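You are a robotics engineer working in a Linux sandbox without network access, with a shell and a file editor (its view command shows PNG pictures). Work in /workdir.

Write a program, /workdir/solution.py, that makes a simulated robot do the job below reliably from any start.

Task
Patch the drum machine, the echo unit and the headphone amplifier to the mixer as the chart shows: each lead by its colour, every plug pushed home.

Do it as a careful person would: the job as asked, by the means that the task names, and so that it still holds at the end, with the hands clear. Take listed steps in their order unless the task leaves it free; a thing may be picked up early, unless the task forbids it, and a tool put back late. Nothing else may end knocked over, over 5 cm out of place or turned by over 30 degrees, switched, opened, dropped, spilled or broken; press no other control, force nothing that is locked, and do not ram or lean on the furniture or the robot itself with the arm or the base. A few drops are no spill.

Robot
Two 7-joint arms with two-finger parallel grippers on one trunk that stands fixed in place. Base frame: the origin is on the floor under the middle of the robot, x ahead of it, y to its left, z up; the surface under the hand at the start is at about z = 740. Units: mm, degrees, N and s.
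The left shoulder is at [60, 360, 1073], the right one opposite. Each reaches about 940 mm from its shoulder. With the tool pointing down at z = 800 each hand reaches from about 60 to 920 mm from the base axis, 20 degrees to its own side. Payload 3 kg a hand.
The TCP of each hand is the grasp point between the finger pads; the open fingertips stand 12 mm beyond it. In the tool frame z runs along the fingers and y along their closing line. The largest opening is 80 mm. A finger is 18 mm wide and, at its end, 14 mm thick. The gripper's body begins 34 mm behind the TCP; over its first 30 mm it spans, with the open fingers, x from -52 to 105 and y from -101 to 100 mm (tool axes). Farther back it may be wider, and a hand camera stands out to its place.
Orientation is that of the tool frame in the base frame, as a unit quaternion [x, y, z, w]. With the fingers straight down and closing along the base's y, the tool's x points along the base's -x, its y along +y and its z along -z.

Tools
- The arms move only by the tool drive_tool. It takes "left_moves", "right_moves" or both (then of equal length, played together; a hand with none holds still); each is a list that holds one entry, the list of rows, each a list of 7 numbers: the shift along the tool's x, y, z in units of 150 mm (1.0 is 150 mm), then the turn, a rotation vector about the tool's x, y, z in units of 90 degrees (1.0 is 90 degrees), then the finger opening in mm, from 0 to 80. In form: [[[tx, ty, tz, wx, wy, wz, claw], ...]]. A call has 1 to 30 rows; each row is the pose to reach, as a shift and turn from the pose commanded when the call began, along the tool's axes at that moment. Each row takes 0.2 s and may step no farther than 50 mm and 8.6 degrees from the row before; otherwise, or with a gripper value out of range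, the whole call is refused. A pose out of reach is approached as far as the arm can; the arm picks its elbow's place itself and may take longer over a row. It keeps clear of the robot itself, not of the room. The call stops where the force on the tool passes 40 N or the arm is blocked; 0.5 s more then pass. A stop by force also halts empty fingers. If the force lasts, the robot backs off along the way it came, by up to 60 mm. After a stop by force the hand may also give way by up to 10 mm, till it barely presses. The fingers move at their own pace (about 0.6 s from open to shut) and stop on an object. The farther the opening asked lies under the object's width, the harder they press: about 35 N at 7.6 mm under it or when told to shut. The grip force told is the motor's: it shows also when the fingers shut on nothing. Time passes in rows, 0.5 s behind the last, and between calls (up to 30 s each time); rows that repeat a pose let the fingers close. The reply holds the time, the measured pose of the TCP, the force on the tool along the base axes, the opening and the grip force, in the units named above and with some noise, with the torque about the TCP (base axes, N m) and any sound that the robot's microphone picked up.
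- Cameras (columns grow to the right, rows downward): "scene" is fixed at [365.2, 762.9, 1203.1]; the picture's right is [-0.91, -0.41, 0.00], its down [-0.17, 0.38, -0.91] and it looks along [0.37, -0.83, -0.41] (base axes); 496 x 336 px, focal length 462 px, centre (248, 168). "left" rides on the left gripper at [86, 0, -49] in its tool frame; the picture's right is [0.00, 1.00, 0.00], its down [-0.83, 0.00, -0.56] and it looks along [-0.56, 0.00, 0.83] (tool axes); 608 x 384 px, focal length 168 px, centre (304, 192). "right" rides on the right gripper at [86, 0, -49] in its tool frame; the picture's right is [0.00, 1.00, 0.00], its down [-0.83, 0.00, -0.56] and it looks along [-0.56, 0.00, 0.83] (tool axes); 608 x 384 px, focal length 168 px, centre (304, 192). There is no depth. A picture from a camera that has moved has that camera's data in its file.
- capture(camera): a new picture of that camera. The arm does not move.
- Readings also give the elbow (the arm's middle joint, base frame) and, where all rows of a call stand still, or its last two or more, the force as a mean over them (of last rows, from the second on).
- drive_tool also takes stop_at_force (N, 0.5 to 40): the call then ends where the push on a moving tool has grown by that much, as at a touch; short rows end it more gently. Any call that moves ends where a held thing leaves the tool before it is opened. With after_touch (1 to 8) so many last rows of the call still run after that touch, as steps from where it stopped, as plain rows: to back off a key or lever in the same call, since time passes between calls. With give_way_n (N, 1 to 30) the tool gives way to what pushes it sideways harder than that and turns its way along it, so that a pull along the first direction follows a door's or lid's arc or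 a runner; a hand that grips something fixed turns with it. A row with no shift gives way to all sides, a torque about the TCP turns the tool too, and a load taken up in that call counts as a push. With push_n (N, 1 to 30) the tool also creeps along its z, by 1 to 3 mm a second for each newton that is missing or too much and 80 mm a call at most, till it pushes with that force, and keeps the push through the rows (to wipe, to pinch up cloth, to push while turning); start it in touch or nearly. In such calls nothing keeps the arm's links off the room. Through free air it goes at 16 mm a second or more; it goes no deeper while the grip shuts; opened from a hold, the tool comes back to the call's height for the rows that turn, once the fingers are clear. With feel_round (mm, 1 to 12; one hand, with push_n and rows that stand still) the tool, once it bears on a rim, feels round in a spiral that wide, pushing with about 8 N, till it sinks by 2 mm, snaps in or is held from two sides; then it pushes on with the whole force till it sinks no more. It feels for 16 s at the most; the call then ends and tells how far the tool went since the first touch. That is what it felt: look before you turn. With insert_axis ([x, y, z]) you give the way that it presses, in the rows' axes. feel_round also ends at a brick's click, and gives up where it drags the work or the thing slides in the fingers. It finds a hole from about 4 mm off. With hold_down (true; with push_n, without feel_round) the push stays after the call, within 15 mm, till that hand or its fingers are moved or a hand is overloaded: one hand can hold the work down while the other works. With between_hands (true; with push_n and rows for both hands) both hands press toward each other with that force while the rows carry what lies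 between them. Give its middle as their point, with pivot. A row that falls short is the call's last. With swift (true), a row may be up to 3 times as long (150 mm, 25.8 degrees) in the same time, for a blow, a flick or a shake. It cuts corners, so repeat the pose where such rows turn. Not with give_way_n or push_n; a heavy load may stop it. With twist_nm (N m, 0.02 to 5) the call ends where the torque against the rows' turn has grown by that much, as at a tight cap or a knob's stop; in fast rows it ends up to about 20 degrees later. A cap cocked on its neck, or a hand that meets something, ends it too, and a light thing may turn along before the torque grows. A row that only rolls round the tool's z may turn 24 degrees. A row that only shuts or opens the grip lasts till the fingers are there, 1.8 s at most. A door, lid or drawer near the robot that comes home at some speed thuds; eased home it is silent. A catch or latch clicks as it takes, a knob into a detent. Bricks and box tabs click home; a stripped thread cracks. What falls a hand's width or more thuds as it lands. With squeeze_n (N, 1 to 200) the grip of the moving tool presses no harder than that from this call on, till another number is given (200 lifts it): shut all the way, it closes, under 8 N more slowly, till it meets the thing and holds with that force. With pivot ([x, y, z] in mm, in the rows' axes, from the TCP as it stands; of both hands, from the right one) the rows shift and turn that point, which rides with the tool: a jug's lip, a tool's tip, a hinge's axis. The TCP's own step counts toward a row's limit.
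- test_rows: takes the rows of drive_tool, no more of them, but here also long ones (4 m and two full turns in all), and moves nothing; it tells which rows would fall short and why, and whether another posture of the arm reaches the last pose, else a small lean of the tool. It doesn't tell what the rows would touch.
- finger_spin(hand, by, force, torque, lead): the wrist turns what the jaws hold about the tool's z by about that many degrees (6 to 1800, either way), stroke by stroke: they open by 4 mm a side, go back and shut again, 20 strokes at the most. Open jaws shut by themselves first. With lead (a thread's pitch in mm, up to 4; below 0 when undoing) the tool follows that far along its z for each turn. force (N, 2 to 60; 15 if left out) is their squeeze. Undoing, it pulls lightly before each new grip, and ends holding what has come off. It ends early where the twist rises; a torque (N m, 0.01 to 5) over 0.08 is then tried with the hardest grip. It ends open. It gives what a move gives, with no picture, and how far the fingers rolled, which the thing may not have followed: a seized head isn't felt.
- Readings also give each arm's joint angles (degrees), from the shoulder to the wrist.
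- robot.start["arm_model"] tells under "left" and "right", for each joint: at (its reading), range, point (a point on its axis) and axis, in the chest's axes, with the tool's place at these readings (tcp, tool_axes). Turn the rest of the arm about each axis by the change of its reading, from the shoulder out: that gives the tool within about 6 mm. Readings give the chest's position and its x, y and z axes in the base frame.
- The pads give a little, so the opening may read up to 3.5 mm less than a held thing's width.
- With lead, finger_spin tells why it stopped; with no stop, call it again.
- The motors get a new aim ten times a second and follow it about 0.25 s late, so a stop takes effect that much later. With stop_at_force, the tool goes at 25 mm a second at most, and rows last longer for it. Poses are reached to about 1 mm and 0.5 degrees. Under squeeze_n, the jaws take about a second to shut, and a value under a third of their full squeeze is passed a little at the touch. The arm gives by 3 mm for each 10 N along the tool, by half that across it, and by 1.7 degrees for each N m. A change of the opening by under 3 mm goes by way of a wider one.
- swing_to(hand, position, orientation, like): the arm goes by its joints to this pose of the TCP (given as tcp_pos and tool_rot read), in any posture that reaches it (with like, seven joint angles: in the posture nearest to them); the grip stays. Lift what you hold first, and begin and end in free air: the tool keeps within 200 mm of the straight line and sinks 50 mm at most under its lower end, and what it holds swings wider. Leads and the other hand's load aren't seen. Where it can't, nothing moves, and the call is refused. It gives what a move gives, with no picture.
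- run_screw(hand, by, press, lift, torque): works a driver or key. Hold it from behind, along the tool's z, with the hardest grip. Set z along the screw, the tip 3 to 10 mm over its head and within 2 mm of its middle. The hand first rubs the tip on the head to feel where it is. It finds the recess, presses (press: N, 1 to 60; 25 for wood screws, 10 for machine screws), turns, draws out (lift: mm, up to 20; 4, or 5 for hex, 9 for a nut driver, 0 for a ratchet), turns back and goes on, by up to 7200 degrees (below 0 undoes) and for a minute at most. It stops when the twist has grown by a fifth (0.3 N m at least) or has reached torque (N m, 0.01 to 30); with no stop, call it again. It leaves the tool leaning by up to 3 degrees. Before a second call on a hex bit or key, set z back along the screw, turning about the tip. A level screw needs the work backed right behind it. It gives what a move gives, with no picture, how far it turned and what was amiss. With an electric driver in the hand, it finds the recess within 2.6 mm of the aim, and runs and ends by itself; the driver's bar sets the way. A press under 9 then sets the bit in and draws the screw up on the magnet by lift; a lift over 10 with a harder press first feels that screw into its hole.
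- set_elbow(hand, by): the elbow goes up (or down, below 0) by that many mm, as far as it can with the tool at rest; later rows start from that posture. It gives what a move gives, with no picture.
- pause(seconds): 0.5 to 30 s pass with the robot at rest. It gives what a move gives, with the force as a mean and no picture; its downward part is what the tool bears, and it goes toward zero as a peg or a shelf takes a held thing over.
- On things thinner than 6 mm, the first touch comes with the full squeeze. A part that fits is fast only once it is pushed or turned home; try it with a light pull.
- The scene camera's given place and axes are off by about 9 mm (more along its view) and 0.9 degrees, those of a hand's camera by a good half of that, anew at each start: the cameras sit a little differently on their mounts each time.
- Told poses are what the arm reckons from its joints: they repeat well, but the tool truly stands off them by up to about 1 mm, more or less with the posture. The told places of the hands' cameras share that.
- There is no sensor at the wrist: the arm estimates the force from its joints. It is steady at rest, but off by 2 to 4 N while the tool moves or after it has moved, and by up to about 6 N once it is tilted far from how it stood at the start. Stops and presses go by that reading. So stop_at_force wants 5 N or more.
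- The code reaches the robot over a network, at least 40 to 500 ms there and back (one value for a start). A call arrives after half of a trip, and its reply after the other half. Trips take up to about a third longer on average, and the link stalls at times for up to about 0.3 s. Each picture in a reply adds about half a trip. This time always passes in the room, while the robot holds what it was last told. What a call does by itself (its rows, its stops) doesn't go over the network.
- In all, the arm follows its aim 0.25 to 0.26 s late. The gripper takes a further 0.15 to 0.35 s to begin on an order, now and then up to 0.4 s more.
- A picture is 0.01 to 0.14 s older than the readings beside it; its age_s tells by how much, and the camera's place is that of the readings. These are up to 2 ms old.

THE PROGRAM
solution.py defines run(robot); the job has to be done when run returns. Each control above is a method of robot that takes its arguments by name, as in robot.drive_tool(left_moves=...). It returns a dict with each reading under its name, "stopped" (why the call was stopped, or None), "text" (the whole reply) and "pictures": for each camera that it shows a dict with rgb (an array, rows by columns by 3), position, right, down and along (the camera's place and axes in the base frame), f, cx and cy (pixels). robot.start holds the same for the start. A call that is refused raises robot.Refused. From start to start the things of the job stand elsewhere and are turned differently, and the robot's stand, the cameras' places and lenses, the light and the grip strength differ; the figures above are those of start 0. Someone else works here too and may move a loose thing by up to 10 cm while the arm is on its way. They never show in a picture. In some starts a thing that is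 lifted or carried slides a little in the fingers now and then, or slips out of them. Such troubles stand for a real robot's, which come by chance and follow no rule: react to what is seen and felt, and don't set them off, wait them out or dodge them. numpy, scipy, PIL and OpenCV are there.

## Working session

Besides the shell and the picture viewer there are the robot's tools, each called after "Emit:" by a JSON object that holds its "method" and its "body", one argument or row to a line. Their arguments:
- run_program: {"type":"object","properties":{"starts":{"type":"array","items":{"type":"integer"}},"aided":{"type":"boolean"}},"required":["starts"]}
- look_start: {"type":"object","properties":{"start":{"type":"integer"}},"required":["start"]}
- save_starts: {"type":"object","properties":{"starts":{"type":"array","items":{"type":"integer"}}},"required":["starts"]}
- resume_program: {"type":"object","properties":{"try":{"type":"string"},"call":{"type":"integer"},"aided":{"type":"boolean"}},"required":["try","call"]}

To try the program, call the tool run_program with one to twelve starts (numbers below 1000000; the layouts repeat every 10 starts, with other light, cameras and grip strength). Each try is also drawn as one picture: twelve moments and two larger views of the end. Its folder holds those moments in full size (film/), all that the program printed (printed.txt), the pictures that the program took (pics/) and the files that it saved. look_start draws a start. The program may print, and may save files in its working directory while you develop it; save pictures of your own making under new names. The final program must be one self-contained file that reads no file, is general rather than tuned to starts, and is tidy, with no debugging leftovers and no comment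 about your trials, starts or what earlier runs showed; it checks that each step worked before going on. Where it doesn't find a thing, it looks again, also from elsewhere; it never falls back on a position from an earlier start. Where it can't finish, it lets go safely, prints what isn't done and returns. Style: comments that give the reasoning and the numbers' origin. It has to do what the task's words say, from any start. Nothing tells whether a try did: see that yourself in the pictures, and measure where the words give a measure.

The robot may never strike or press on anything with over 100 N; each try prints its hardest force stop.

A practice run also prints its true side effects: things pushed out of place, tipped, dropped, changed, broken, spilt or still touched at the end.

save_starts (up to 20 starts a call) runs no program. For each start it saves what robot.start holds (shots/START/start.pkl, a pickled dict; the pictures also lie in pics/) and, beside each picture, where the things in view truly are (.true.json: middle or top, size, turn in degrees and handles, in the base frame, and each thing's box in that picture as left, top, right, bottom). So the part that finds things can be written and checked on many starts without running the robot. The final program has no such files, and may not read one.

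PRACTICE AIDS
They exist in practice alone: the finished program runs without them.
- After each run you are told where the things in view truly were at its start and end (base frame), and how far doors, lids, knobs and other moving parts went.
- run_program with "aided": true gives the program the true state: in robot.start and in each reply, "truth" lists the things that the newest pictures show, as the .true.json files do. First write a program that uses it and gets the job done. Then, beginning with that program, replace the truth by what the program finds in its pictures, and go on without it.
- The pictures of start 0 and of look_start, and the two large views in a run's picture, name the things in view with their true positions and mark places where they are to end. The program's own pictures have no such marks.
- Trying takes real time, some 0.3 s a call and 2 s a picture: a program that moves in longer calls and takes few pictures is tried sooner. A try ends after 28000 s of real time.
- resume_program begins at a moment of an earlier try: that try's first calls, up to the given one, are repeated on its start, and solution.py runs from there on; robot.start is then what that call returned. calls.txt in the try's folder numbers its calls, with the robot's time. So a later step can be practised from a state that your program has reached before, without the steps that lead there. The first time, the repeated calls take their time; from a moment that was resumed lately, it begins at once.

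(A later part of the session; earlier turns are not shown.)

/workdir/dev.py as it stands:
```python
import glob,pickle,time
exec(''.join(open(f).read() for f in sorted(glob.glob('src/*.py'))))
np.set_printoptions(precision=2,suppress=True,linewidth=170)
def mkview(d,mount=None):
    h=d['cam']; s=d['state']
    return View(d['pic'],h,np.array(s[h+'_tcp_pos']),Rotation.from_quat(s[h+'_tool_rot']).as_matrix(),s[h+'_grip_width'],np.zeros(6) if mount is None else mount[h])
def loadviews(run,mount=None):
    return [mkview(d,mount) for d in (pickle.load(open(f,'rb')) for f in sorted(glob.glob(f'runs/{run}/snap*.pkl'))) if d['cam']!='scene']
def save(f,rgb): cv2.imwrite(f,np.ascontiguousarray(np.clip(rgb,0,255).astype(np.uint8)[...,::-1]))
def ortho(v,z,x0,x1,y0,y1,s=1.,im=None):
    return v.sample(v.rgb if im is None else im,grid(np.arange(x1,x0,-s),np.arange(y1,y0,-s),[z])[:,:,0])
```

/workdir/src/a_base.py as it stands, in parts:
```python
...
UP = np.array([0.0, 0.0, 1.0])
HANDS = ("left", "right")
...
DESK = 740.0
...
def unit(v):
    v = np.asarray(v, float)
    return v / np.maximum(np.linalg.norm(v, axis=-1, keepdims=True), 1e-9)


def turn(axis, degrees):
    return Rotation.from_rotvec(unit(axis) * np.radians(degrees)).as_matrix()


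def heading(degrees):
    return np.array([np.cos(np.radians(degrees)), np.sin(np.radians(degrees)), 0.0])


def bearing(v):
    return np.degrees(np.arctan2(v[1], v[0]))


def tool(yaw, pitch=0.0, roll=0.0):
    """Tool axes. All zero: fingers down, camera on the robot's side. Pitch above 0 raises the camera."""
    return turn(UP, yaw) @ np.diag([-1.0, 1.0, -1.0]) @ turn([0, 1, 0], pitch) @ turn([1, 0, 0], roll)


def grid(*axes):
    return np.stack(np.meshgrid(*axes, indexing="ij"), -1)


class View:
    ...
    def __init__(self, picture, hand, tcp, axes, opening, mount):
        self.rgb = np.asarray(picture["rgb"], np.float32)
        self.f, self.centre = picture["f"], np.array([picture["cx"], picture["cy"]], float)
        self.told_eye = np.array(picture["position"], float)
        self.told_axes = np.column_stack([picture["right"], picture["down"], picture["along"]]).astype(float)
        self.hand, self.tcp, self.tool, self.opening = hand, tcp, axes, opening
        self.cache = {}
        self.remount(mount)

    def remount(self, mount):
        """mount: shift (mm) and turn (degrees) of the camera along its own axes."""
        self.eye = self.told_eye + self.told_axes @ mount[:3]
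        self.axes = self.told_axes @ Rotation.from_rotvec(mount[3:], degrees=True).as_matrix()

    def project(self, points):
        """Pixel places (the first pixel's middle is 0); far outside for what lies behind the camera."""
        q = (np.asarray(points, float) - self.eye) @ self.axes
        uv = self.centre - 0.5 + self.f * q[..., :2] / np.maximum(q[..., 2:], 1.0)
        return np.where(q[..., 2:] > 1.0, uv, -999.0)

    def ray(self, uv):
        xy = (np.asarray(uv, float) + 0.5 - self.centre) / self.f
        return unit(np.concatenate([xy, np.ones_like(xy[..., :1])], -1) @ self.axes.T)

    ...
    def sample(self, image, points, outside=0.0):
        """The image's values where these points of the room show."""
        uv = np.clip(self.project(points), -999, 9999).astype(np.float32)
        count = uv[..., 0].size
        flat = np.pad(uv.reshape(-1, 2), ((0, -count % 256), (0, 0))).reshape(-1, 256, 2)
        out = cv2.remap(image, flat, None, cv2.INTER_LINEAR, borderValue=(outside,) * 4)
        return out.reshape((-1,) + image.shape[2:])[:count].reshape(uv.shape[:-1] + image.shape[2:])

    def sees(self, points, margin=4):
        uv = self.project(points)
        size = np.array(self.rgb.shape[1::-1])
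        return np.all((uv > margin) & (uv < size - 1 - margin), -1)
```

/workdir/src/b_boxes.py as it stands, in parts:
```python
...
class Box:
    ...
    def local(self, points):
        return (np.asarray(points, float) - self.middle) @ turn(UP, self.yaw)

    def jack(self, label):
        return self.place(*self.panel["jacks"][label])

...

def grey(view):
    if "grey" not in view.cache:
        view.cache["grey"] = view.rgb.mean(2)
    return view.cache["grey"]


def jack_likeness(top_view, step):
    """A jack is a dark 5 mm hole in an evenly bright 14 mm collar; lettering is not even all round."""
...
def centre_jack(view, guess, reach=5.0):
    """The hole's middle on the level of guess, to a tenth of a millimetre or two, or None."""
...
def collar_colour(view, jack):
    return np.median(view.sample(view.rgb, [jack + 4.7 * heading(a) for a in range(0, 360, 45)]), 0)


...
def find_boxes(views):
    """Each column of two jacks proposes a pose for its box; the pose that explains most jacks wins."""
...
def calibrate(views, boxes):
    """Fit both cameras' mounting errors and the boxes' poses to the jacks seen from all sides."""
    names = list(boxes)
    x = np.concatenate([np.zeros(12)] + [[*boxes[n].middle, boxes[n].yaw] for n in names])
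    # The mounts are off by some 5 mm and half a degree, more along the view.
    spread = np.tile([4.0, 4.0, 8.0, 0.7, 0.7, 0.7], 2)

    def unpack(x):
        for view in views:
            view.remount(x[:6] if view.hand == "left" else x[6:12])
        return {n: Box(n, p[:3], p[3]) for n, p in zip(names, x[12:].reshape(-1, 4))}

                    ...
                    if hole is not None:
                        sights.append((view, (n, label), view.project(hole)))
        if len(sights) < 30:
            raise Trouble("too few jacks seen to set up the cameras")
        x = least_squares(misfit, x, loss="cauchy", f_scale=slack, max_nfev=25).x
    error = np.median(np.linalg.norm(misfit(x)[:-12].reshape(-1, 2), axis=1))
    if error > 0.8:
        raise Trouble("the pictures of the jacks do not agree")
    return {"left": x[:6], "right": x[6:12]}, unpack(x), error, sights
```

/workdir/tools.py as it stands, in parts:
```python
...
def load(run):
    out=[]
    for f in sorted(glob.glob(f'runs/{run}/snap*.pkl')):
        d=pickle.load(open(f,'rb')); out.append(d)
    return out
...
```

View /workdir/v/m2.png

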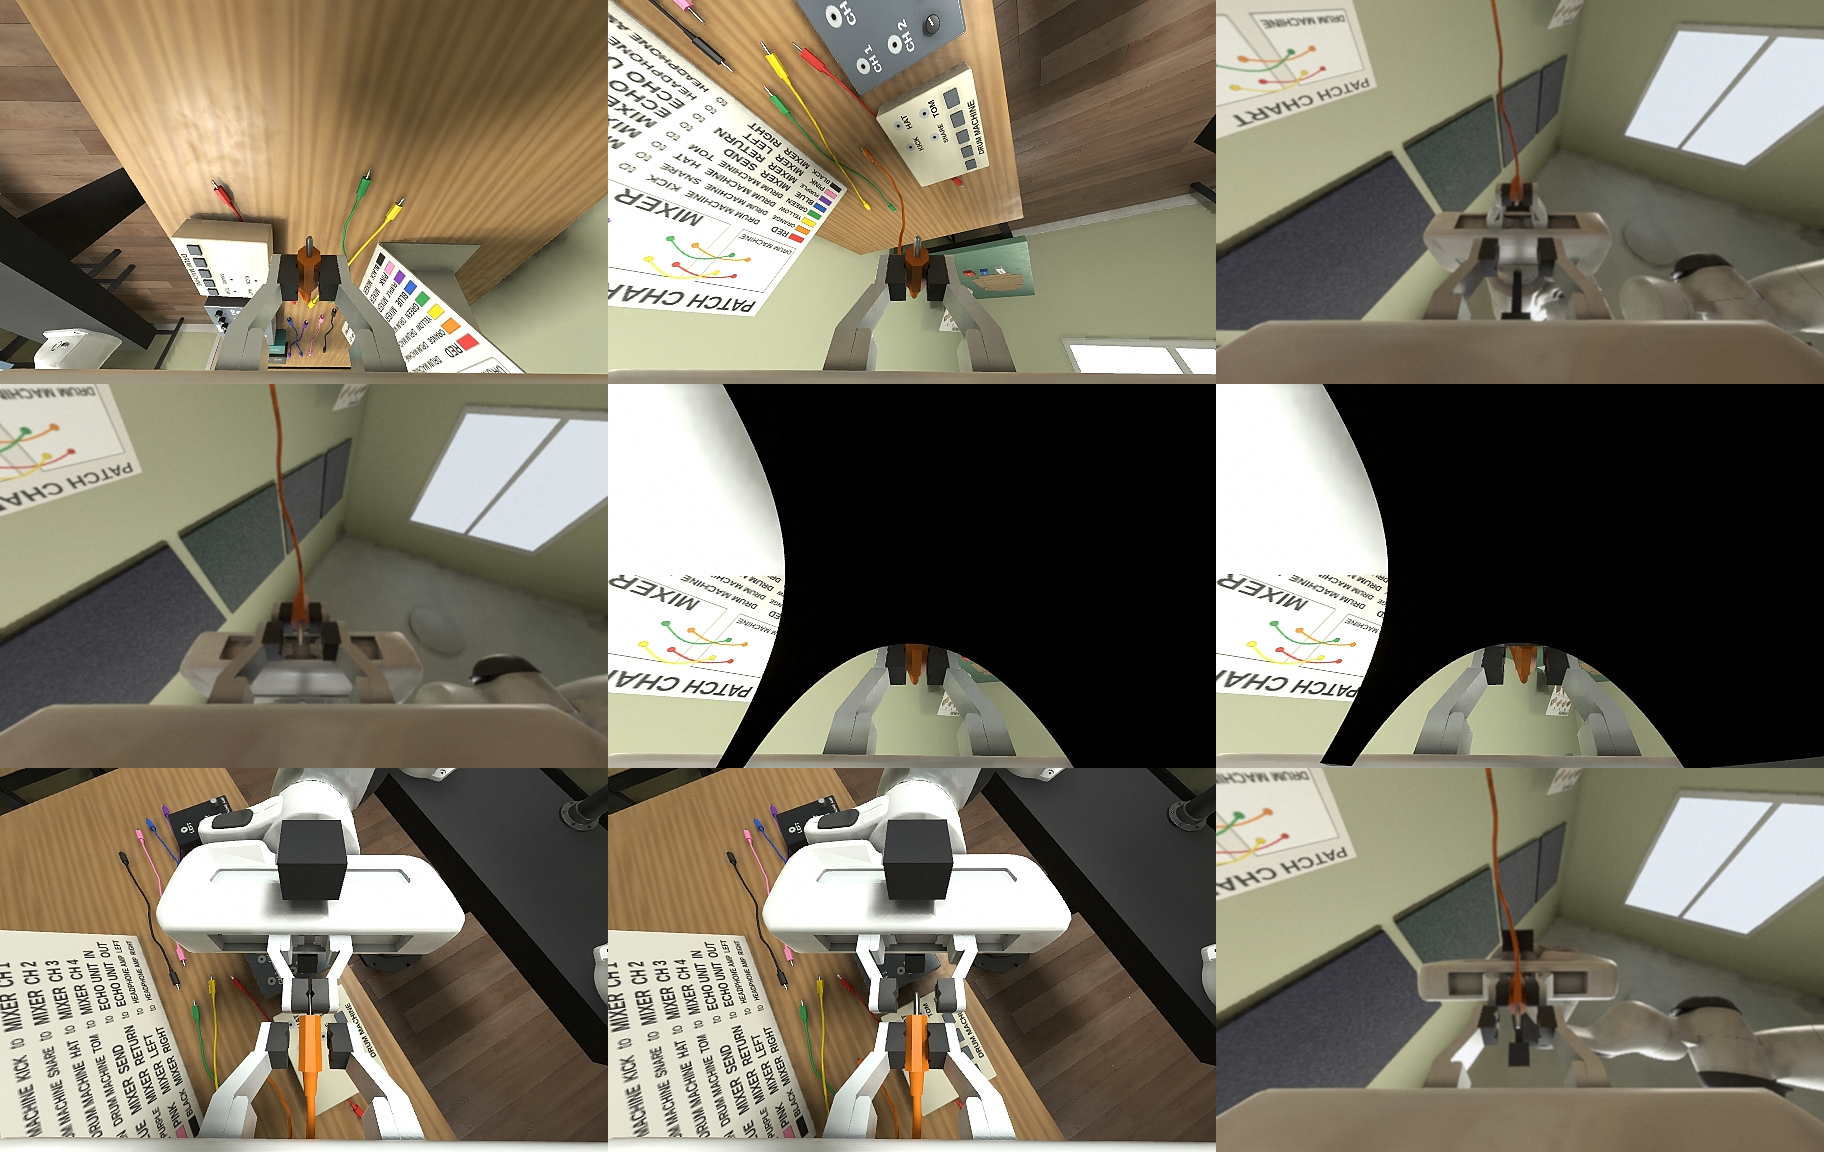

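```bash
cd /workdir
cat > t5.py <<'E'
exec(open('dev.py').read())
import json
cal=pickle.load(open('cal.pkl','rb'))
# plug pixel places read off the composite of layout 2 (0.75 mm/px, x from 960, y from 480)
px={'green':[(135,1173),(580,1201)],'yellow':[(110,1247),(560,1243)],'orange':[(150,1319),(602,1286)],'red':[(178,1372),(628,1343)],'black':[(756,1252),(1200,1173)],'pink':[(850,1248),(1300,1229)],'purple':[(820,1302),(1272,1319)],'blue':[(732,1356),(1180,1352)]}
s=2
V=loadviews(f'004_start{s}',cal[s][0]); B=[Box(n,*p) for n,p in cal[s][1].items()]
for s in range(10):
    V=loadviews(f'004_start{s}',cal[s][0]); B=[Box(n,*p) for n,p in cal[s][1].items()]
    for h in HANDS:
        c=np.array([collar_colour(v,b.jack(l)) for v in V if v.hand==h for b in B[1:] for l in b.panel['jacks'] if v.sees(b.jack(l)) and np.linalg.norm(b.jack(l)-v.eye)<220 and centre_jack(v,b.jack(l),3) is not None])
        w=np.median(c/c[:,1:2],0)
        wood=np.median([v.sample(v.rgb,grid(np.arange(760,900,7.),np.arange(-400,400,7.),[740.]).reshape(-1,3)) for v in V[2:4] if v.hand==h][0],0)
        print(s,h,np.median(c,0),w,wood/w/(wood/w).max())
        if s==2:
            for n,ps in px.items():
                P=np.array([[960-0.75*(b-1068),480-0.75*a,746] for a,b in ps])
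                cs=np.array([v.sample(v.rgb,[p])[0]/w for v in V if v.hand==h for p in P if v.sees(p) and np.linalg.norm(p-v.eye)<280])
                print('   ',n,np.median(cs,0),np.median(cs/cs.max(1,keepdims=True),0))
E
python t5.py; python -c "
import json;d=json.load(open('/workdir/shots/0/pics/000_left.true.json'));print(json.dumps(d)[:900])"
```

```text
0 left [219.05 224.4  217.57] [0.98 1.   0.97] [1.   0.75 0.52]
0 right [155.24 156.34 148.27] [0.99 1.   0.95] [1.   0.77 0.5 ]
1 left [159.53 156.96 159.68] [1.02 1.   1.02] [1.   0.75 0.5 ]
1 right [122.47 126.36 130.92] [0.97 1.   1.03] [1.   0.78 0.53]
2 left [159.95 157.59 151.83] [1.02 1.   0.96] [1.   0.75 0.5 ]
{"time_s": 0.0, "things": [{"name": "red patch lead", "centre": [716.0, 115.0, 743.0], "corners": [[756.0, -26.0, 746.0], [756.0, -26.0, 746.0], [675.0, 255.0, 745.0], [675.0, 255.0, 745.0]], "top_z": 746.0, "box": [211, 177, 333, 207]}, {"name": "red jack plug", "centre": [669.0, 277.0, 747.0], "size": [12.0, 12.0, 50.0], "yaw": 109.0, "tilt": 94, "foot_top_z": [739.0, 754.0], "box": [332, 171, 357, 180]}, {"name": "red jack plug", "centre": [763.0, -48.0, 746.0], "size": [12.0, 12.0, 50.0], "yaw": -1.0, "tilt": 90, "foot_top_z": [740.0, 752.0], "box": [194, 206, 213, 212]}, {"name": "orange patch lead", "centre": [800.0, 170.0, 743.0], "corners": [[798.0, 24.0, 746.0], [798.0, 24.0, 746.0], [803.0, 316.0, 746.0], [803.0, 316.0, 746.0]], "top_z": 746.0, "box": [236, 217, 352, 223]}, {"name": "orange jack plug", "centre": [803.0, 339.0, 746.0], "size": [12.0, 12.0, 50.0], "yaw": 178.0, "
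numpy/_core/fromnumeric.py:3860: RuntimeWarning: Mean of empty slice.
  return _methods._mean(a, axis=axis, dtype=dtype,
numpy/_core/_methods.py:144: RuntimeWarning: invalid value encountered in scalar divide
  ret = ret.dtype.type(ret / rcount)
Traceback (most recent call last):
  File "/workdir/t5.py", line 19, in <module>
    print('   ',n,np.median(cs,0),np.median(cs/cs.max(1,keepdims=True),0))
                                               ~~~~~~^^^^^^^^^^^^^^^^^
numpy.exceptions.AxisError: axis 1 is out of bounds for array of dimension 1
```

```bash
cd /workdir && sed -i "s/print('   ',n,/len(cs) and print('   ',n,/" t5.py && python t5.py 2>&1 | grep -v Warn
```

```text
0 left [219.05 224.4  217.57] [0.98 1.   0.97] [1.   0.75 0.52]
0 right [155.24 156.34 148.27] [0.99 1.   0.95] [1.   0.77 0.5 ]
1 left [159.53 156.96 159.68] [1.02 1.   1.02] [1.   0.75 0.5 ]
1 right [122.47 126.36 130.92] [0.97 1.   1.03] [1.   0.78 0.53]
2 left [159.95 157.59 151.83] [1.02 1.   0.96] [1.   0.75 0.5 ]
    orange [161.23  83.62  24.84] [1.   0.52 0.14]
    red [153.08  43.35  38.78] [1.   0.28 0.25]
    blue [ 48.71  82.34 160.06] [0.3  0.51 1.  ]
2 right [163.66 160.52 153.66] [1.02 1.   0.95] [1.   0.72 0.56]
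    black [56.85 55.16 54.79] [1.   0.97 0.96]
    pink [201.3  116.97 149.9 ] [1.   0.58 0.74]
    purple [ 86.16  46.39 119.78] [0.72 0.39 1.  ]
    blue [ 41.59  70.77 139.11] [0.3  0.51 1.  ]
3 left [166.27 171.44 176.43] [0.97 1.   1.04] [1.   0.75 0.52]
3 right [142.54 148.13 156.26] [0.96 1.   1.05] [1.   0.75 0.55]
4 left [162.83 169.79 168.44] [0.96 1.   0.99] [1.   0.75 0.5 ]
4 right [174.61 185.7  186.4 ] [0.94 1.   1.01] [1.   0.78 0.57]
5 left [166.11 173.61 170.41] [0.96 1.   0.98] [1.   0.75 0.49]
5 right [161.49 162.68 156.39] [0.99 1.   0.97] [1.   0.78 0.51]
6 left [151.2  157.57 160.48] [0.96 1.   1.02] [1.   0.74 0.49]
6 right [143.82 142.89 140.03] [1.01 1.   0.98] [1.   0.76 0.52]
7 left [149.02 150.29 150.53] [0.99 1.   1.  ] [1.   0.75 0.49]
7 right [144.71 140.7  138.48] [1.02 1.   0.99] [1.   0.75 0.5 ]
8 left [191.32 197.34 202.57] [0.97 1.   1.03] [1.   0.76 0.51]
8 right [182.66 186.79 188.66] [0.98 1.   1.01] [1.   0.79 0.54]
9 left [165.47 156.76 152.21] [1.06 1.   0.97] [1.   0.75 0.48]
9 right [138.82 143.13 142.23] [0.97 1.   1.  ] [1.   0.77 0.51]
```

```bash
cd /workdir && cat > src/c_leads.py <<'E'


# ---------------------------------------------------------------- the leads in the pictures

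# Colours as they show when the jacks' metal collars are made neutral.
LEAD_COLOURS = {
    "red": (160, 40, 36), "orange": (180, 92, 24), "yellow": (185, 155, 24), "green": (36, 112, 52),
    "blue": (44, 76, 150), "purple": (92, 48, 128), "pink": (200, 116, 148)}
ROOM_COLOURS = {
    "wood": (145, 105, 62), "shaded wood": (80, 52, 28), "grey": (100, 100, 100), "mixer": (84, 90, 102),
    "echo unit": (30, 104, 100), "wall": (150, 154, 118), "floor": (100, 74, 60)}

# A plug along its axis, from the barrel's middle toward the pin (mm).
BARREL, BARREL_RADIUS, PIN, RELIEF = 12.5, 5.9, 15.0, 10.0
LYING = DESK + 6.0


class Plug:
    def __init__(self, middle, axis, score=1.0):
        self.middle, self.axis, self.score = np.array(middle, float), unit(axis), score

    def at(self, along):
        return self.middle + np.multiply.outer(along, self.axis)


def hue(rgb):
    """Colour without brightness; the offset keeps the grain of dark pixels down."""
    logs = np.log(np.asarray(rgb, np.float32) + 12.0)
    return logs - logs.mean(-1, keepdims=True)


def pixel_rays(view):
    if "rays" not in view.cache:
        rows, columns = view.rgb.shape[:2]
        view.cache["rays"] = view.ray(grid(np.arange(rows), np.arange(columns))[..., ::-1]).astype(np.float32)
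    return view.cache["rays"]


def sight_range(view, boxes):
    """For each pixel, how far it can see before the view's own hand or a box is in the way."""
    if "range" not in view.cache:
        far = np.full(view.rgb.shape[:2], 2000.0, np.float32)
        for box in boxes.values():
            rays, eye = pixel_rays(view) @ turn(UP, box.yaw).astype(np.float32), box.local(view.eye)
            with np.errstate(divide="ignore", invalid="ignore"):
                planes = [(np.float32(b - eye)) / rays for b in ([*-box.half - 1, -60], [*box.half + 1, 1])]
            enter, leave = np.minimum(*planes).max(-1), np.maximum(*planes).min(-1)
            far = np.where((enter < leave) & (enter > 0), np.minimum(far, enter), far)
        gap = view.opening / 2
        parts = [grid([-24, 24], [-108, 108], [-33, -45])]
        for s in (-1, 1):
            parts.append(grid([-11, 11], [s * (gap - 1), s * (gap + 16)], [-12, 14]))
            parts.append(np.concatenate([grid([-12, 12], [s * (gap + 2), s * (gap + 18)], [-10]),
                                         grid([-14, 14], [s * (gap + 8), s * (gap + 30)], [-38])]))
        for part in parts:
            outline = view.project(view.tcp + part.reshape(-1, 3) @ view.tool.T)
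            cv2.fillConvexPoly(far, cv2.convexHull(outline.round().astype(np.int32)), 0.0)
        view.cache["range"] = far
    return view.cache["range"]


def colour_maps(view):
    """For each lead's colour, a picture of how likely each pixel shows it."""
    if "colours" not in view.cache:
        rgb = cv2.GaussianBlur(view.rgb / view.white, (0, 0), 0.5)
        hues = hue(rgb)
        known = {**LEAD_COLOURS, **ROOM_COLOURS}
        fits = {n: np.exp(-((hues - hue(c)) ** 2).sum(-1) / (2 * 0.13 ** 2)) for n, c in known.items()}
        total = sum(fits.values()) + 1e-3
        maps = {n: fits[n] / total for n in LEAD_COLOURS}
        # Black is told from grey by the desk's brightness in the same picture, as exposure varies.
        wood = (fits["wood"] + fits["shaded wood"]) / total
        bright = np.median(rgb[..., 0][wood > 0.6]) if (wood > 0.6).sum() > 500 else 140.0
        neutral = np.clip((0.40 - np.linalg.norm(hues, axis=-1)) / 0.16, 0, 1)
        maps["black"] = neutral * np.clip((0.80 - rgb[..., 0] / bright) / 0.25, 0, 1)
        view.cache["colours"] = {n: m.astype(np.float32) for n, m in maps.items()}
    return view.cache["colours"]


def range_for(view, boxes, colour):
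    """As sight_range, but black does not show against the casings at all."""
    far = sight_range(view, boxes)
    return np.where(far < 1999, 0, far).astype(np.float32) if colour == "black" else far


def seen_in(views, boxes, colour, images, points):
    """The images' values at points of the room, one row for each view; NaN where it cannot see."""
    rows = []
    for view, image in zip(views, images):
        clear = view.sample(range_for(view, boxes, colour), points) > np.linalg.norm(points - view.eye, axis=-1) - 2
        rows.append(np.where(clear, view.sample(image, points), np.nan))
    return np.array(rows)


def agreed(rows, doubt=0.5):
    """The mean over the views that see a point, drawn toward zero where they are few."""
    return np.nansum(rows, 0) / (np.isfinite(rows).sum(0) + doubt)


def plug_outline(eye, rays, middle, axis):
    """How far (mm) each ray passes outside a plug's coloured parts, and where along the plug."""
    cos = rays @ axis
    sin = np.sqrt(np.maximum(1 - cos ** 2, 0.01))
    across = np.abs(np.cross(axis, rays) @ (middle - eye)) / sin
    along = (cos * (rays @ (middle - eye)) - axis @ (middle - eye)) / sin ** 2
    outside = []
    for start, end, radius in ((-BARREL, BARREL, BARREL_RADIUS), (-BARREL - RELIEF, 0, 3.2), (-45, 0, 2.0)):
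        cap = np.sqrt(np.maximum(radius ** 2 - across ** 2, 0)) * np.abs(cos)
        outside.append(np.maximum(across - radius, np.maximum(start - along, along - end) * sin - cap))
    return np.min(outside, 0), along


def fit_plug(views, boxes, colour, plug, lying=False):
    """Lay a plug's outline over the colour in all views. Its score is 1 for a full match."""
    for _ in range(2):
        patches = []
        for view in views:
            distance = np.linalg.norm(plug.middle - view.eye)
            if distance > 420 or not view.sees(plug.middle):
                continue
            u, v = view.project(plug.middle).round().astype(int)
            half, step = int(50 * view.f / distance) + 4, 1 + int(110 / distance)
            window = np.s_[max(v - half, 0):v + half:step, max(u - half, 0):u + half:step]
            rays = pixel_rays(view)[window].reshape(-1, 3)
            outside, along = plug_outline(view.eye, rays, plug.middle, plug.axis)
            near = (outside < 6) & (along > -34)
            near |= plug_outline(view.eye, rays, plug.at(BARREL), plug.axis)[0] < 2
            use = near & (range_for(view, boxes, colour)[window].ravel() > distance - 8)
            if (use & (outside < 0)).sum() > 0.5 * (near & (outside < 0)).sum() + 4:
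                shown = colour_maps(view)[colour][window].ravel()[use]
                patches.append((view.eye, rays[use], shown, 0.6 * distance / view.f))
        if len(patches) < 2:
            return Plug(plug.middle, plug.axis, 0.0)
        side = unit(np.cross(UP, plug.axis) + [1e-3, 0, 0])

        def pose(x, old=plug, side=side):
            if lying:
                return np.array([*old.middle[:2] + x[:2], LYING]), heading(bearing(old.axis) + 3 * x[2])
            return old.middle + x[:3], unit(old.axis + (x[3] * side + x[4] * np.cross(old.axis, side)) / 20)

        def drawn(x, patches=patches):
            return np.concatenate([0.5 - 0.5 * np.tanh(plug_outline(eye, rays, *pose(x))[0] / (2 * blur))
                                   for eye, rays, _, blur in patches])

        shown = np.concatenate([patch[2] for patch in patches])
        x = least_squares(lambda x: np.append(drawn(x) - shown, 0.03 * x), np.zeros(3 if lying else 5),
                          max_nfev=12, xtol=1e-2, ftol=1e-3).x
        plug = Plug(*pose(x), 1 - ((drawn(x) - shown) ** 2).sum() / (drawn(x) ** 2).sum())
    return plug


def find_plugs(views, boxes, colour, low, high, most=4):
    """The plugs of a colour in the room between the corners low and high, best first."""
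    maps = [colour_maps(view)[colour] for view in views]
    # A barrel shows as a patch three times as thick as the cable.
    thick = [cv2.distanceTransform((m > 0.4).astype(np.uint8), cv2.DIST_L2, 3) / v.f for v, m in zip(views, maps)]
    points = grid(*[np.arange(a, b + 1, step) for a, b, step in zip(low, high, (3.0, 3.0, 5.0))]).reshape(-1, 3)
    radii = seen_in(views, boxes, colour, thick, points) * [np.linalg.norm(points - v.eye, axis=1) for v in views]
    merit = agreed(np.clip((radii - 2.0) / 3.5, 0, 1) - np.clip((radii - 10) / 4, 0, 1), 1.0)
    axes = np.array([heading(a) * np.cos(t) + UP * np.sin(t)
                     for t in np.radians([0, -30, 30, -60, 60, -85]) for a in range(0, 360, 12)])
    plugs = []
    for _ in range(most):
        if merit.max() < 0.2:
            break
        middle = points[merit.argmax()]
        merit[np.linalg.norm(points - middle, axis=1) < 24] = 0
        # The colour runs on behind the barrel, as the cable, and ends in front of it, at the pin.
        line = middle + np.array([-38, -32, -26, -20, -10, -5, 5, 9, 24, 30])[:, None, None] * axes
        shown = agreed(seen_in(views, boxes, colour, maps, line))
        axis = axes[(shown[:-2].sum(0) - 1.5 * shown[-2:].sum(0) - 0.5 * np.abs(axes[:, 2])).argmax()]
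        plug = max((fit_plug(views, boxes, colour, Plug(middle, s * axis)) for s in (1, -1)), key=lambda p: p.score)
        if plug.middle[2] < LYING + 7 and abs(plug.axis[2]) < 0.5:
            # Height and tilt show less well than the rest, and most plugs lie flat on the desk.
            flat = fit_plug(views, boxes, colour, plug, lying=True)
            plug = flat if flat.score > plug.score - 0.025 or plug.middle[2] < LYING else plug
        if plug.score > 0.5 and all(np.linalg.norm(plug.middle - p.middle) > 11 for p in plugs):
            plugs.append(plug)
    return sorted(plugs, key=lambda p: -p.score)
E
python - <<'E'
import re
p='/workdir/src/a_base.py'; s=open(p).read()
s=s.replace('''        self.cache = {}
        self.remount(mount)
''','''        self.white = np.ones(3, np.float32)
        self.remount(mount)
''').replace('''        self.eye = self.told_eye + self.told_axes @ mount[:3]
''','''        self.cache = {}
        self.eye = self.told_eye + self.told_axes @ mount[:3]
''')
open(p,'w').write(s)
p='/workdir/src/b_boxes.py'; s=open(p).read()
s=s.replace('''def grey(view):
    if "grey" not in view.cache:
        view.cache["grey"] = view.rgb.mean(2)
    return view.cache["grey"]


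''','').replace('grey(view)','view.grey')
s=s.replace('''    return {"left": x[:6], "right": x[6:12]}, unpack(x), error, sights''','''    boxes, whites = unpack(x), {}
    for hand in HANDS:
        collars = np.array([collar_colour(v, boxes[n].jack(label)) for v, (n, label), _ in sights
                            if v.hand == hand and n != "drum machine"])
        whites[hand] = np.median(collars / collars.mean(1, keepdims=True), 0).astype(np.float32)
    return {"left": x[:6], "right": x[6:12]}, whites, boxes''')
s=s.replace('''"""Fit both cameras' mounting errors and the boxes' poses to the jacks seen from all sides."""''','''"""Both cameras' mounting errors and colour casts, and the boxes' poses, from the jacks seen from all sides."""''')
open(p,'w').write(s)
p='/workdir/src/a_base.py'; s=open(p).read()
s=s.replace('''        self.f, self.centre =''','''        self.grey = self.rgb.mean(2)
        self.f, self.centre =''')
open(p,'w').write(s)
E
cat > t2.py <<'E'
exec(open('dev.py').read())
out={}
for s in range(10):
    V=loadviews(f'004_start{s}'); t=time.time()
    B=find_boxes([V[2],V[1]])
    m,w,B=calibrate(V,B)
    out[s]=(m,{n:(b.middle,b.yaw) for n,b in B.items()},w)
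pickle.dump(out,open('cal.pkl','wb'))
E
python t2.py; cat >> dev.py <<'E'
def survey(s):
    cal=pickle.load(open('cal.pkl','rb'))[s]
    V=loadviews(f'004_start{s}',cal[0])
    for v in V: v.white=cal[2][v.hand]
    return V,{n:Box(n,*p) for n,p in cal[1].items()}
def truths(s):
    import json
    T={}
    for f in glob.glob(f'shots/{s}/pics/*.true.json'):
        for t in json.load(open(f))['things']:
            if 'jack plug' in t['name']: T.setdefault(t['name'].split()[0],set()).add(tuple(t['centre']))
    return T
E
cat > t6.py <<'E'
exec(open('dev.py').read())
import sys
for s in map(int,sys.argv[1:]):
    V,B=survey(s); T=truths(s); t=time.time(); o=[]
    for c in list(LEAD_COLOURS)+['black']:
        left=c in('red','orange','yellow','green')
        W=[V[i] for i in ((4,12,14,15) if left else (5,13,15,12))]
        P=find_plugs(W,B,c,(620,-200 if left else -660,746),(950,460 if left else 20,766))
        r=[]
        for p in P:
            e=min((np.array(q)-p.at(2.5) for q in T[c]),key=np.linalg.norm) if c in T else None
            r.append(f"{p.score:.2f} z{p.middle[2]:.0f} b{bearing(p.axis):.0f} "+(f"e{np.linalg.norm(e):.1f}" if e is not None else str(p.middle[:2].round().astype(int))))
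        o.append(c+': '+' | '.join(r))
    print(s,round(time.time()-t,1),'\n  '+'\n  '.join(o))
E
python t6.py 0 1 2; nproc
```

```text
0 5.9 
  red: 0.85 z746 b-74 e1.7 | 0.84 z746 b108 e1.9
  orange: 0.84 z746 b89 e0.8 | 0.68 z746 b-94 e2.5
  yellow: 0.65 z746 b-105 e2.6 | 0.60 z751 b-172 e16.5
  green: 0.75 z747 b56 e1.9 | 0.64 z746 b-103 e1.7
  blue: 0.76 z747 b129 e2.8 | 0.73 z748 b126 e8.4 | 0.69 z736 b-57 e13.2
  purple: 0.88 z746 b-97 [ 735 -530] | 0.81 z746 b80 [ 796 -205]
  pink: 0.98 z746 b-95 [ 817 -494] | 0.93 z746 b86 [ 843 -161]
  black: 0.79 z746 b-89 [ 874 -457] | 0.76 z746 b-91 [ 874 -124]
1 5.8 
  red: 0.89 z746 b103 e1.2 | 0.89 z746 b-78 e1.9
  orange: 0.79 z746 b-81 e2.0
  yellow: 0.72 z746 b100 e1.3 | 0.63 z747 b155 e8.5
  green: 0.65 z740 b36 e9.9 | 0.58 z741 b118 e6.7
  blue: 0.77 z746 b93 e0.8 | 0.69 z745 b120 e4.8
  purple: 0.81 z746 b88 e1.1 | 0.77 z743 b-73 e338.8 | 0.74 z752 b114 e330.4
  pink: 0.97 z746 b-90 [ 841 -548] | 0.84 z744 b8 [ 842 -216]
  black: 0.89 z747 b104 [ 879 -447] | 0.62 z747 b177 [ 850 -120]
2 6.4 
  red: 0.91 z746 b94 e0.4 | 0.90 z746 b-86 e1.5
  orange: 0.87 z746 b96 e0.4 | 0.77 z743 b-33 e6.2 | 0.68 z751 b11 e13.9
  yellow: 0.80 z746 b90 e1.6 | 0.71 z745 b-158 e4.6
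  green: 0.70 z744 b51 e4.8 | 0.68 z746 b-124 e2.4 | 0.53 z707 b38 e55.3
  blue: 0.88 z746 b91 e338.6 | 0.87 z746 b-90 e0.9
  purple: 0.89 z746 b-93 e337.8 | 0.87 z746 b87 e0.4
  pink: 0.96 z746 b-89 [ 836 -494] | 0.95 z746 b93 [ 823 -161] | 0.90 z753 b156 [ 831 -485]
  black: 0.79 z746 b101 [820 -87] | 0.76 z746 b-78 [ 878 -416]
2
```

```bash
cd /workdir && cat > t7.py <<'E'
exec(open('dev.py').read())
import sys
def showmaps(v,B):
    M=colour_maps(v); out=np.zeros(v.rgb.shape,np.float32)+90
    for n,c in {**LEAD_COLOURS,'black':(0,0,0)}.items(): out+=M[n][...,None]*(np.array(c)*1.4-90)
    r=sight_range(v,B); out[r<1999]=out[r<1999]*0.5+100
    return np.concatenate([v.rgb,out],1)
if __name__=='__main__':
    s=int(sys.argv[1]); V,B=survey(s)
    save('v/m.png',np.concatenate([showmaps(V[int(i)],B) for i in sys.argv[2:]],0))
E
python t7.py 1 4 12 14 15
```

```text
(no output)
```

View /workdir/v/m.png

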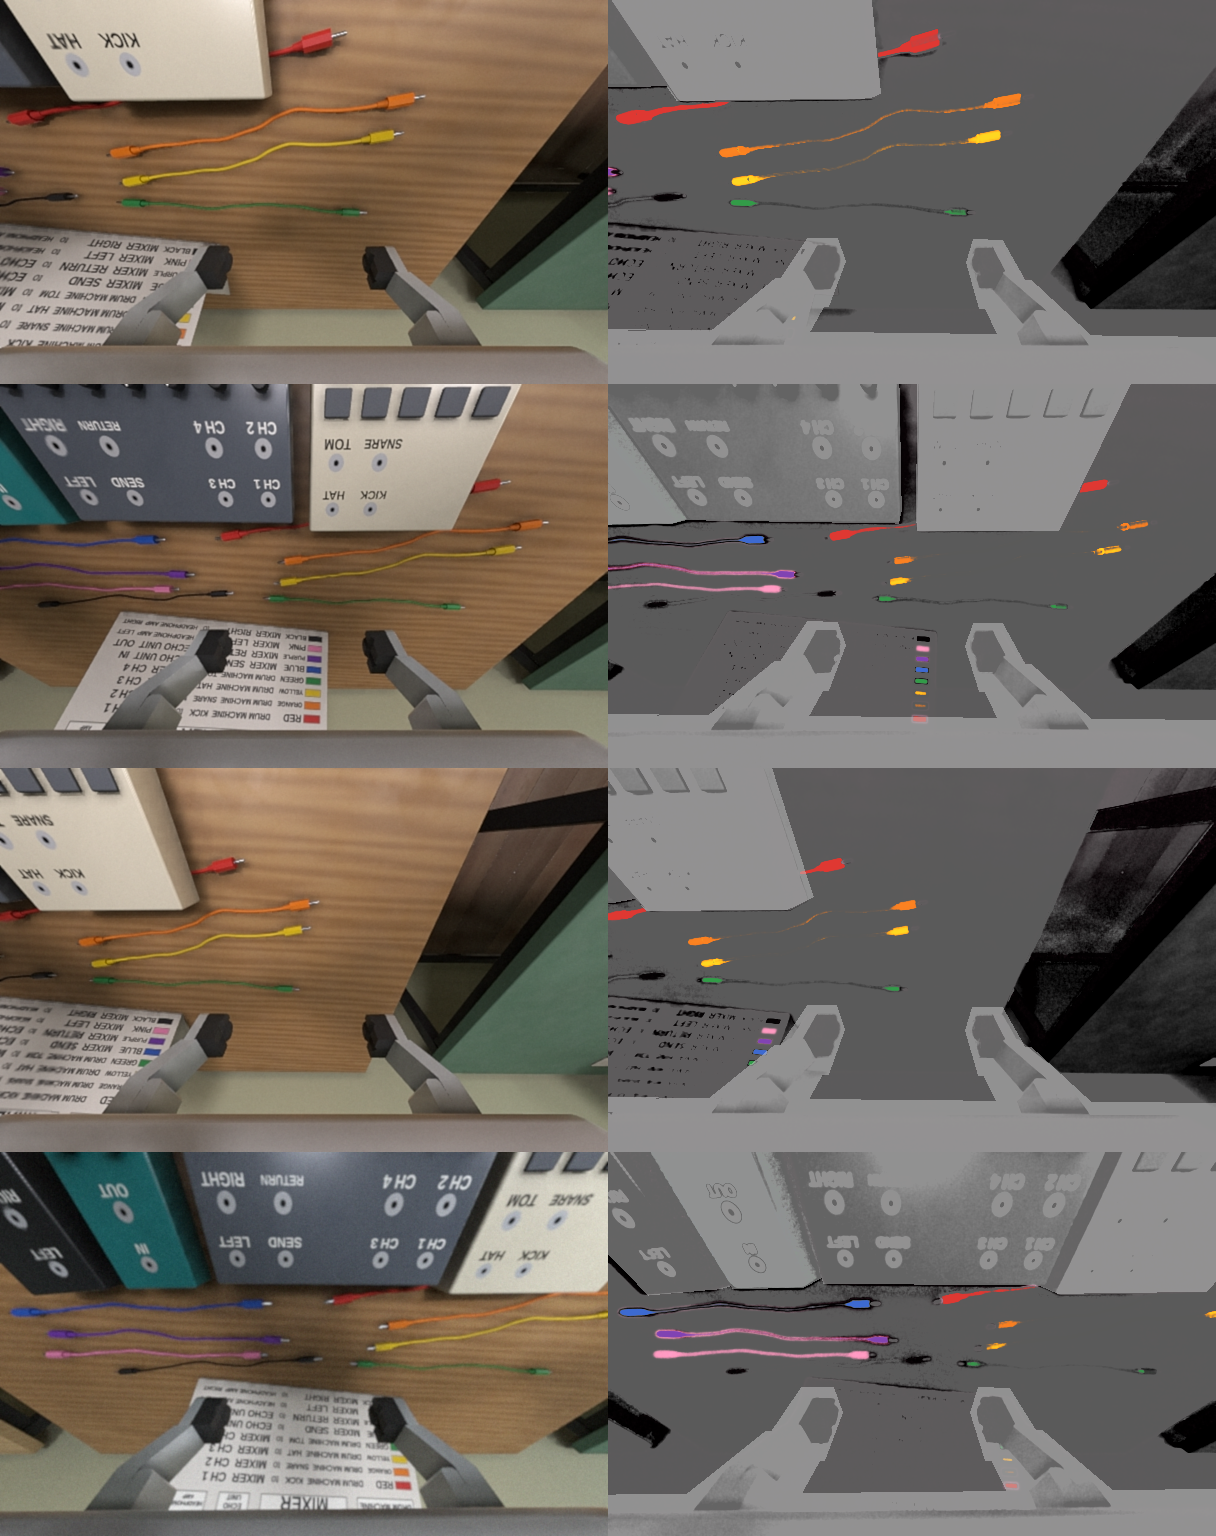

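```bash
cd /workdir && python - <<'E'
p='/workdir/src/c_leads.py'; s=open(p).read()
a=s.index('def colour_maps'); b=s.index('def range_for')
s=s[:a]+'''def ramp(value, zero, one):
    return np.clip((value - zero) / (one - zero), 0, 1)


def colour_maps(view):
    """For each lead, a picture of the share of each pixel that it covers."""
    if "colours" not in view.cache:
        rgb = cv2.GaussianBlur(view.rgb / view.white, (0, 0), 0.6) + 1
        hues = hue(rgb)
        fits = {n: np.exp(-((hues - hue(c)) ** 2).sum(-1) / (2 * 0.13 ** 2))
                for n, c in {**LEAD_COLOURS, **ROOM_COLOURS}.items()}
        total = sum(fits.values()) + 1e-3
        woody = (fits["wood"] + fits["shaded wood"] > 0.7 * total).astype(np.float32)
        wood = np.array(ROOM_COLOURS["wood"], np.float32)
        if woody.sum() > 2000:
            wood = unit(np.median(rgb[woody > 0], 0)) * np.linalg.norm(wood)
        # Light and exposure vary, so brightness is judged against the wood close by.
        wood_near = cv2.blur(woody, (35, 35))
        relative = rgb * (wood_near[..., None] + 1e-3) / (cv2.blur(rgb * woody[..., None], (35, 35)) + 1e-3 * wood)
        red, blue = relative[..., 0], relative[..., 2]
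        # Purple blurred into wood has pink's hue, and blue or grey has black's; brightness tells them apart.
        dim = ramp(red, 1.05, 0.9)
        gates = {"pink": ramp(red, 0.8, 0.95), "purple": dim, "blue": dim * ramp(blue, 0.95, 1.2), "green": dim,
                 "black": ramp(red, 0.92, 0.5) * ramp(blue, 1.7, 1.4)}
        maps = {}
        for name, colour in LEAD_COLOURS.items():
            # On the desk a pixel is a blend of lead and wood, each in unknown shade, and lies in their plane.
            parts = rgb @ np.linalg.pinv(np.array([colour, wood])).astype(np.float32)
            share = parts[..., 0] / np.maximum(parts.sum(-1), 1e-3)
            astray = rgb @ unit(np.cross(colour, wood)) / (np.linalg.norm(rgb, axis=-1) + 30)
            blend = ramp(share, 0.08, 0.9) * ramp(share, 1.9, 1.5) * ramp(np.abs(astray) - 0.05 * share, 0.04, 0.01)
            blend = np.where(wood_near > 0.2, blend * gates.get(name, 1.0), fits[name] / total * (name != "black"))
            maps[name] = blend.astype(np.float32)
        view.cache["colours"] = maps
    return view.cache["colours"]


'''+s[b:]
s=s.replace('"pink": (200, 116, 148)}','"pink": (200, 116, 148), "black": (50, 49, 48)}').replace('"grey": (100, 100, 100), ','')
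open(p,'w').write(s)
E
sed -i "s/{\*\*LEAD_COLOURS,'black':(0,0,0)}/{**LEAD_COLOURS,'black':(0,0,0)}/" t7.py; sed -i "s/list(LEAD_COLOURS)+\['black'\]/LEAD_COLOURS/" t6.py; python t7.py 1 4 12 14 15; python t6.py 0 1 2
```

```text
0 6.1 
  red: 0.94 z746 b-74 e1.7 | 0.84 z746 b108 e1.9
  orange: 0.95 z746 b90 e1.1 | 0.81 z739 b-58 e11.1
  yellow: 0.81 z746 b74 e2.4 | 0.68 z755 b-157 e23.4 | 0.61 z739 b-80 e10.6
  green: 0.89 z746 b82 e1.5 | 0.84 z753 b80 e14.4 | 0.77 z746 b-103 e2.4
  blue: 0.76 z747 b128 e2.9 | 0.72 z748 b125 e8.6 | 0.70 z737 b-56 e12.6
  purple: 0.88 z746 b-97 [ 735 -530] | 0.81 z746 b80 [ 796 -205]
  pink: 0.97 z746 b-95 [ 817 -494] | 0.93 z746 b86 [ 843 -161]
  black: 0.51 z757 b-62 [ 864 -447]
1 6.4 
  red: 0.89 z746 b-78 e2.0 | 0.89 z746 b103 e1.2
  orange: 0.95 z746 b-81 e2.0 | 0.87 z746 b101 e1.6
  yellow: 0.92 z746 b-80 e2.6 | 0.91 z746 b102 e1.8
  green: 0.78 z736 b37 e15.0 | 0.55 z746 b94 e6.4
  blue: 0.76 z746 b93 e0.9 | 0.69 z746 b120 e4.8
  purple: 0.84 z739 b172 e341.5 | 0.79 z746 b88 e1.2 | 0.73 z752 b114 e330.4
  pink: 0.97 z746 b-90 [ 841 -548] | 0.85 z744 b8 [ 842 -216]
  black: 
2 6.3 
  red: 0.94 z746 b-86 e1.6 | 0.61 z746 b-146 e4.5
  orange: 0.94 z746 b-87 e1.3 | 0.91 z746 b96 e0.3
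  yellow: 0.94 z746 b91 e1.5 | 0.92 z746 b-88 e2.0
  green: 0.98 z746 b87 e0.8 | 0.77 z732 b127 e25.1 | 0.68 z758 b-63 e23.0
  blue: 0.86 z746 b-90 e0.9 | 0.68 z744 b52 e336.2
  purple: 0.89 z746 b-93 e338.2 | 0.87 z746 b87 e0.3
  pink: 0.96 z746 b94 [ 823 -161] | 0.94 z746 b-89 [ 836 -495]
  black: 0.79 z747 b-60 [ 878 -417]
```

View /workdir/v/m.png

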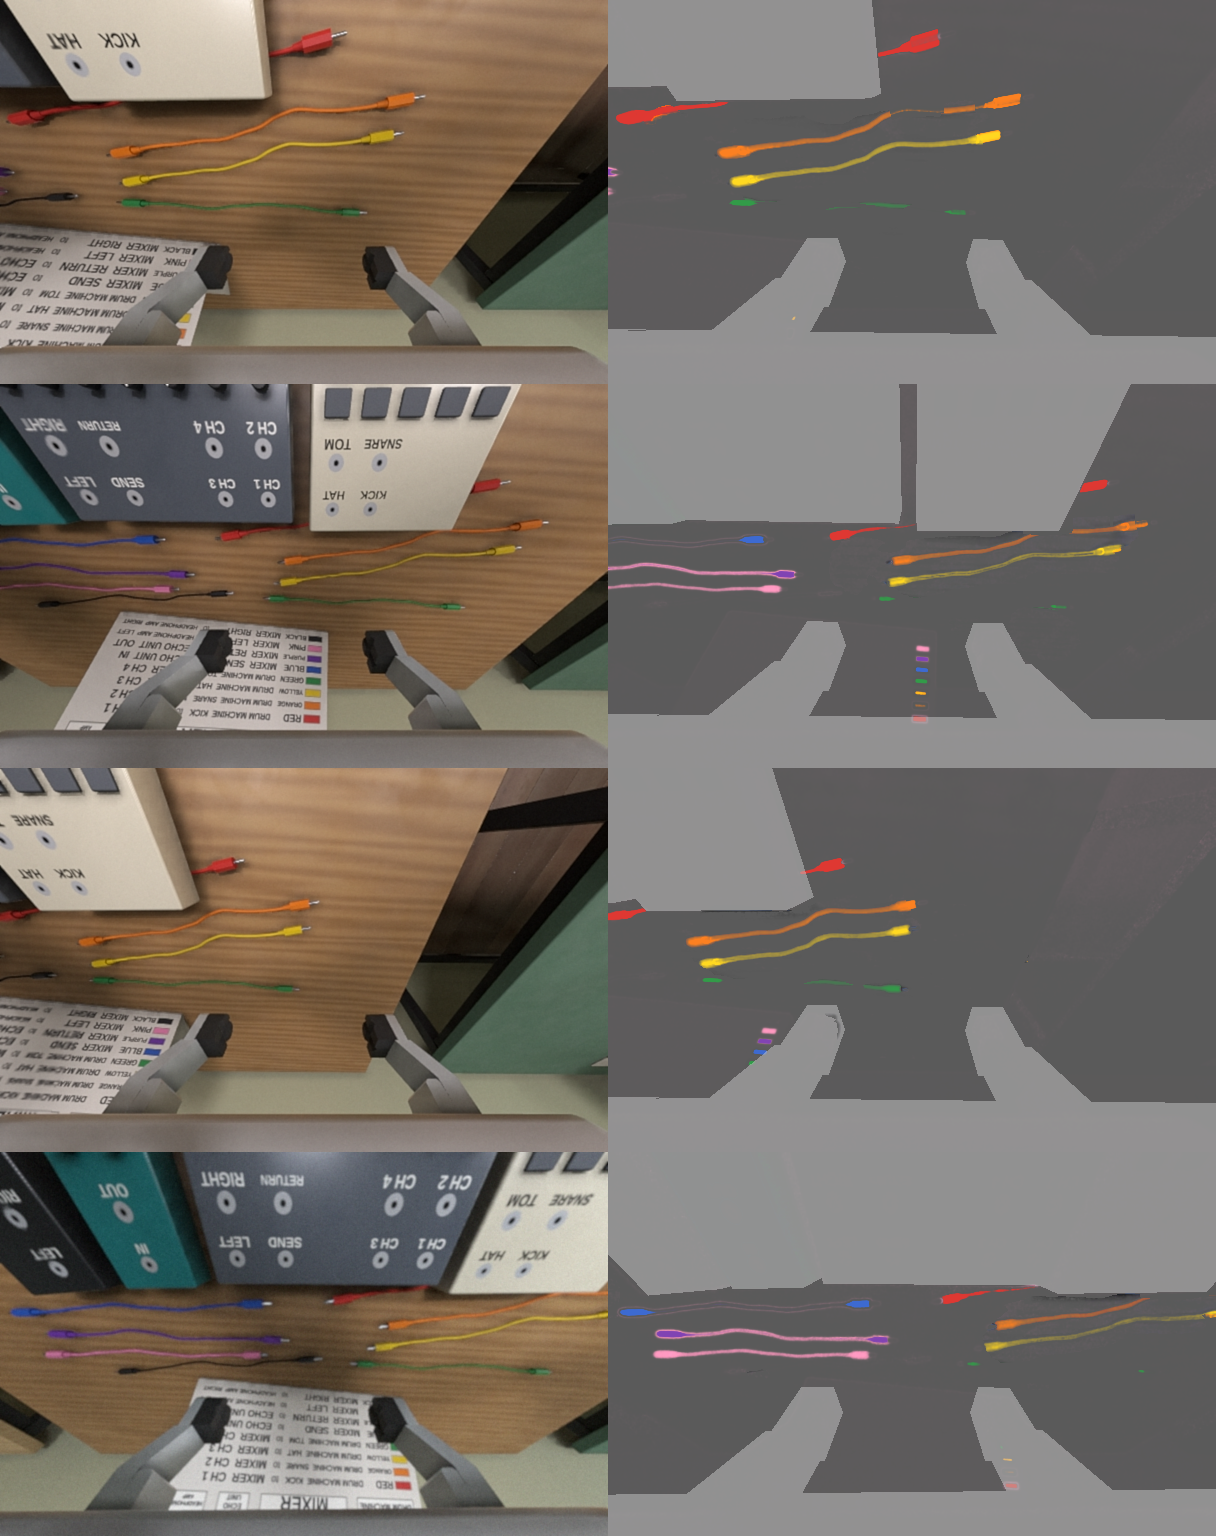

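```bash
cd /workdir && python - <<'E'
p='/workdir/src/c_leads.py'; s=open(p).read()
s=s.replace('''    "wood": (145, 105, 62), "shaded wood": (80, 52, 28), "mixer": (84, 90, 102),
    "echo unit": (30, 104, 100), "wall": (150, 154, 118), "floor": (100, 74, 60)}''','''    "wood": (145, 108, 70), "mixer": (84, 90, 102), "echo unit": (30, 104, 100), "wall": (150, 154, 118)}''')
s=s.replace('''woody = (fits["wood"] + fits["shaded wood"] > 0.7 * total)''','''woody = (fits["wood"] > 0.35)''')
open(p,'w').write(s)
E
python t7.py 1 4 12 14 15; python t6.py 0 1 2
```

```text
0 6.5 
  red: 0.95 z746 b-74 e1.7 | 0.88 z746 b108 e2.0
  orange: 0.94 z746 b90 e1.2 | 0.81 z739 b-58 e11.3
  yellow: 0.81 z746 b74 e2.3 | 0.63 z746 b-109 e4.0
  green: 0.90 z746 b82 e1.6 | 0.88 z746 b-103 e1.7
  blue: 0.97 z746 b-85 e0.3 | 0.79 z764 b140 e34.4 | 0.56 z747 b37 e4.3
  purple: 0.96 z746 b-97 [ 735 -530] | 0.95 z746 b80 [ 796 -205]
  pink: 0.95 z746 b-95 [ 817 -494] | 0.87 z748 b93 [ 841 -161] | 0.86 z757 b149 [ 811 -483]
  black: 0.72 z741 b127 [ 877 -456] | 0.71 z747 b60 [ 874 -119]
1 6.3 
  red: 0.92 z746 b103 e1.1 | 0.90 z746 b-78 e2.1
  orange: 0.96 z746 b101 e1.2 | 0.94 z746 b-81 e1.8
  yellow: 0.93 z746 b-80 e2.3 | 0.69 z748 b-156 e8.7
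  green: 0.95 z746 b-93 e1.2 | 0.92 z746 b88 e1.5
  blue: 0.96 z746 b92 e0.4 | 0.96 z746 b-88 e1.3
  purple: 0.68 z747 b152 e5.8 | 0.60 z748 b-59 e338.6
  pink: 0.93 z746 b-91 [ 841 -548] | 0.92 z746 b89 [ 841 -215]
  black: 0.85 z743 b129 [ 853 -119] | 0.79 z748 b-59 [ 879 -452]
2 6.5 
  red: 0.77 z748 b131 e9.9 | 0.54 z748 b-134 e7.6
  orange: 0.93 z746 b-87 e1.2 | 0.88 z746 b96 e0.4
  yellow: 0.92 z746 b91 e1.3 | 0.91 z746 b-89 e2.0
  green: 0.96 z746 b-93 e1.2 | 0.96 z746 b87 e0.9
  blue: 0.95 z746 b-90 e0.1 | 0.93 z746 b90 e338.8
  purple: 0.97 z746 b-93 e338.2 | 0.79 z746 b-90 e318.8 | 0.73 z743 b20 e6.8
  pink: 0.93 z746 b-89 [ 836 -495] | 0.92 z746 b95 [ 822 -161] | 0.57 z727 b61 [ 845 -438]
  black: 0.76 z746 b100 [820 -86] | 0.71 z747 b-58 [ 877 -417]
```

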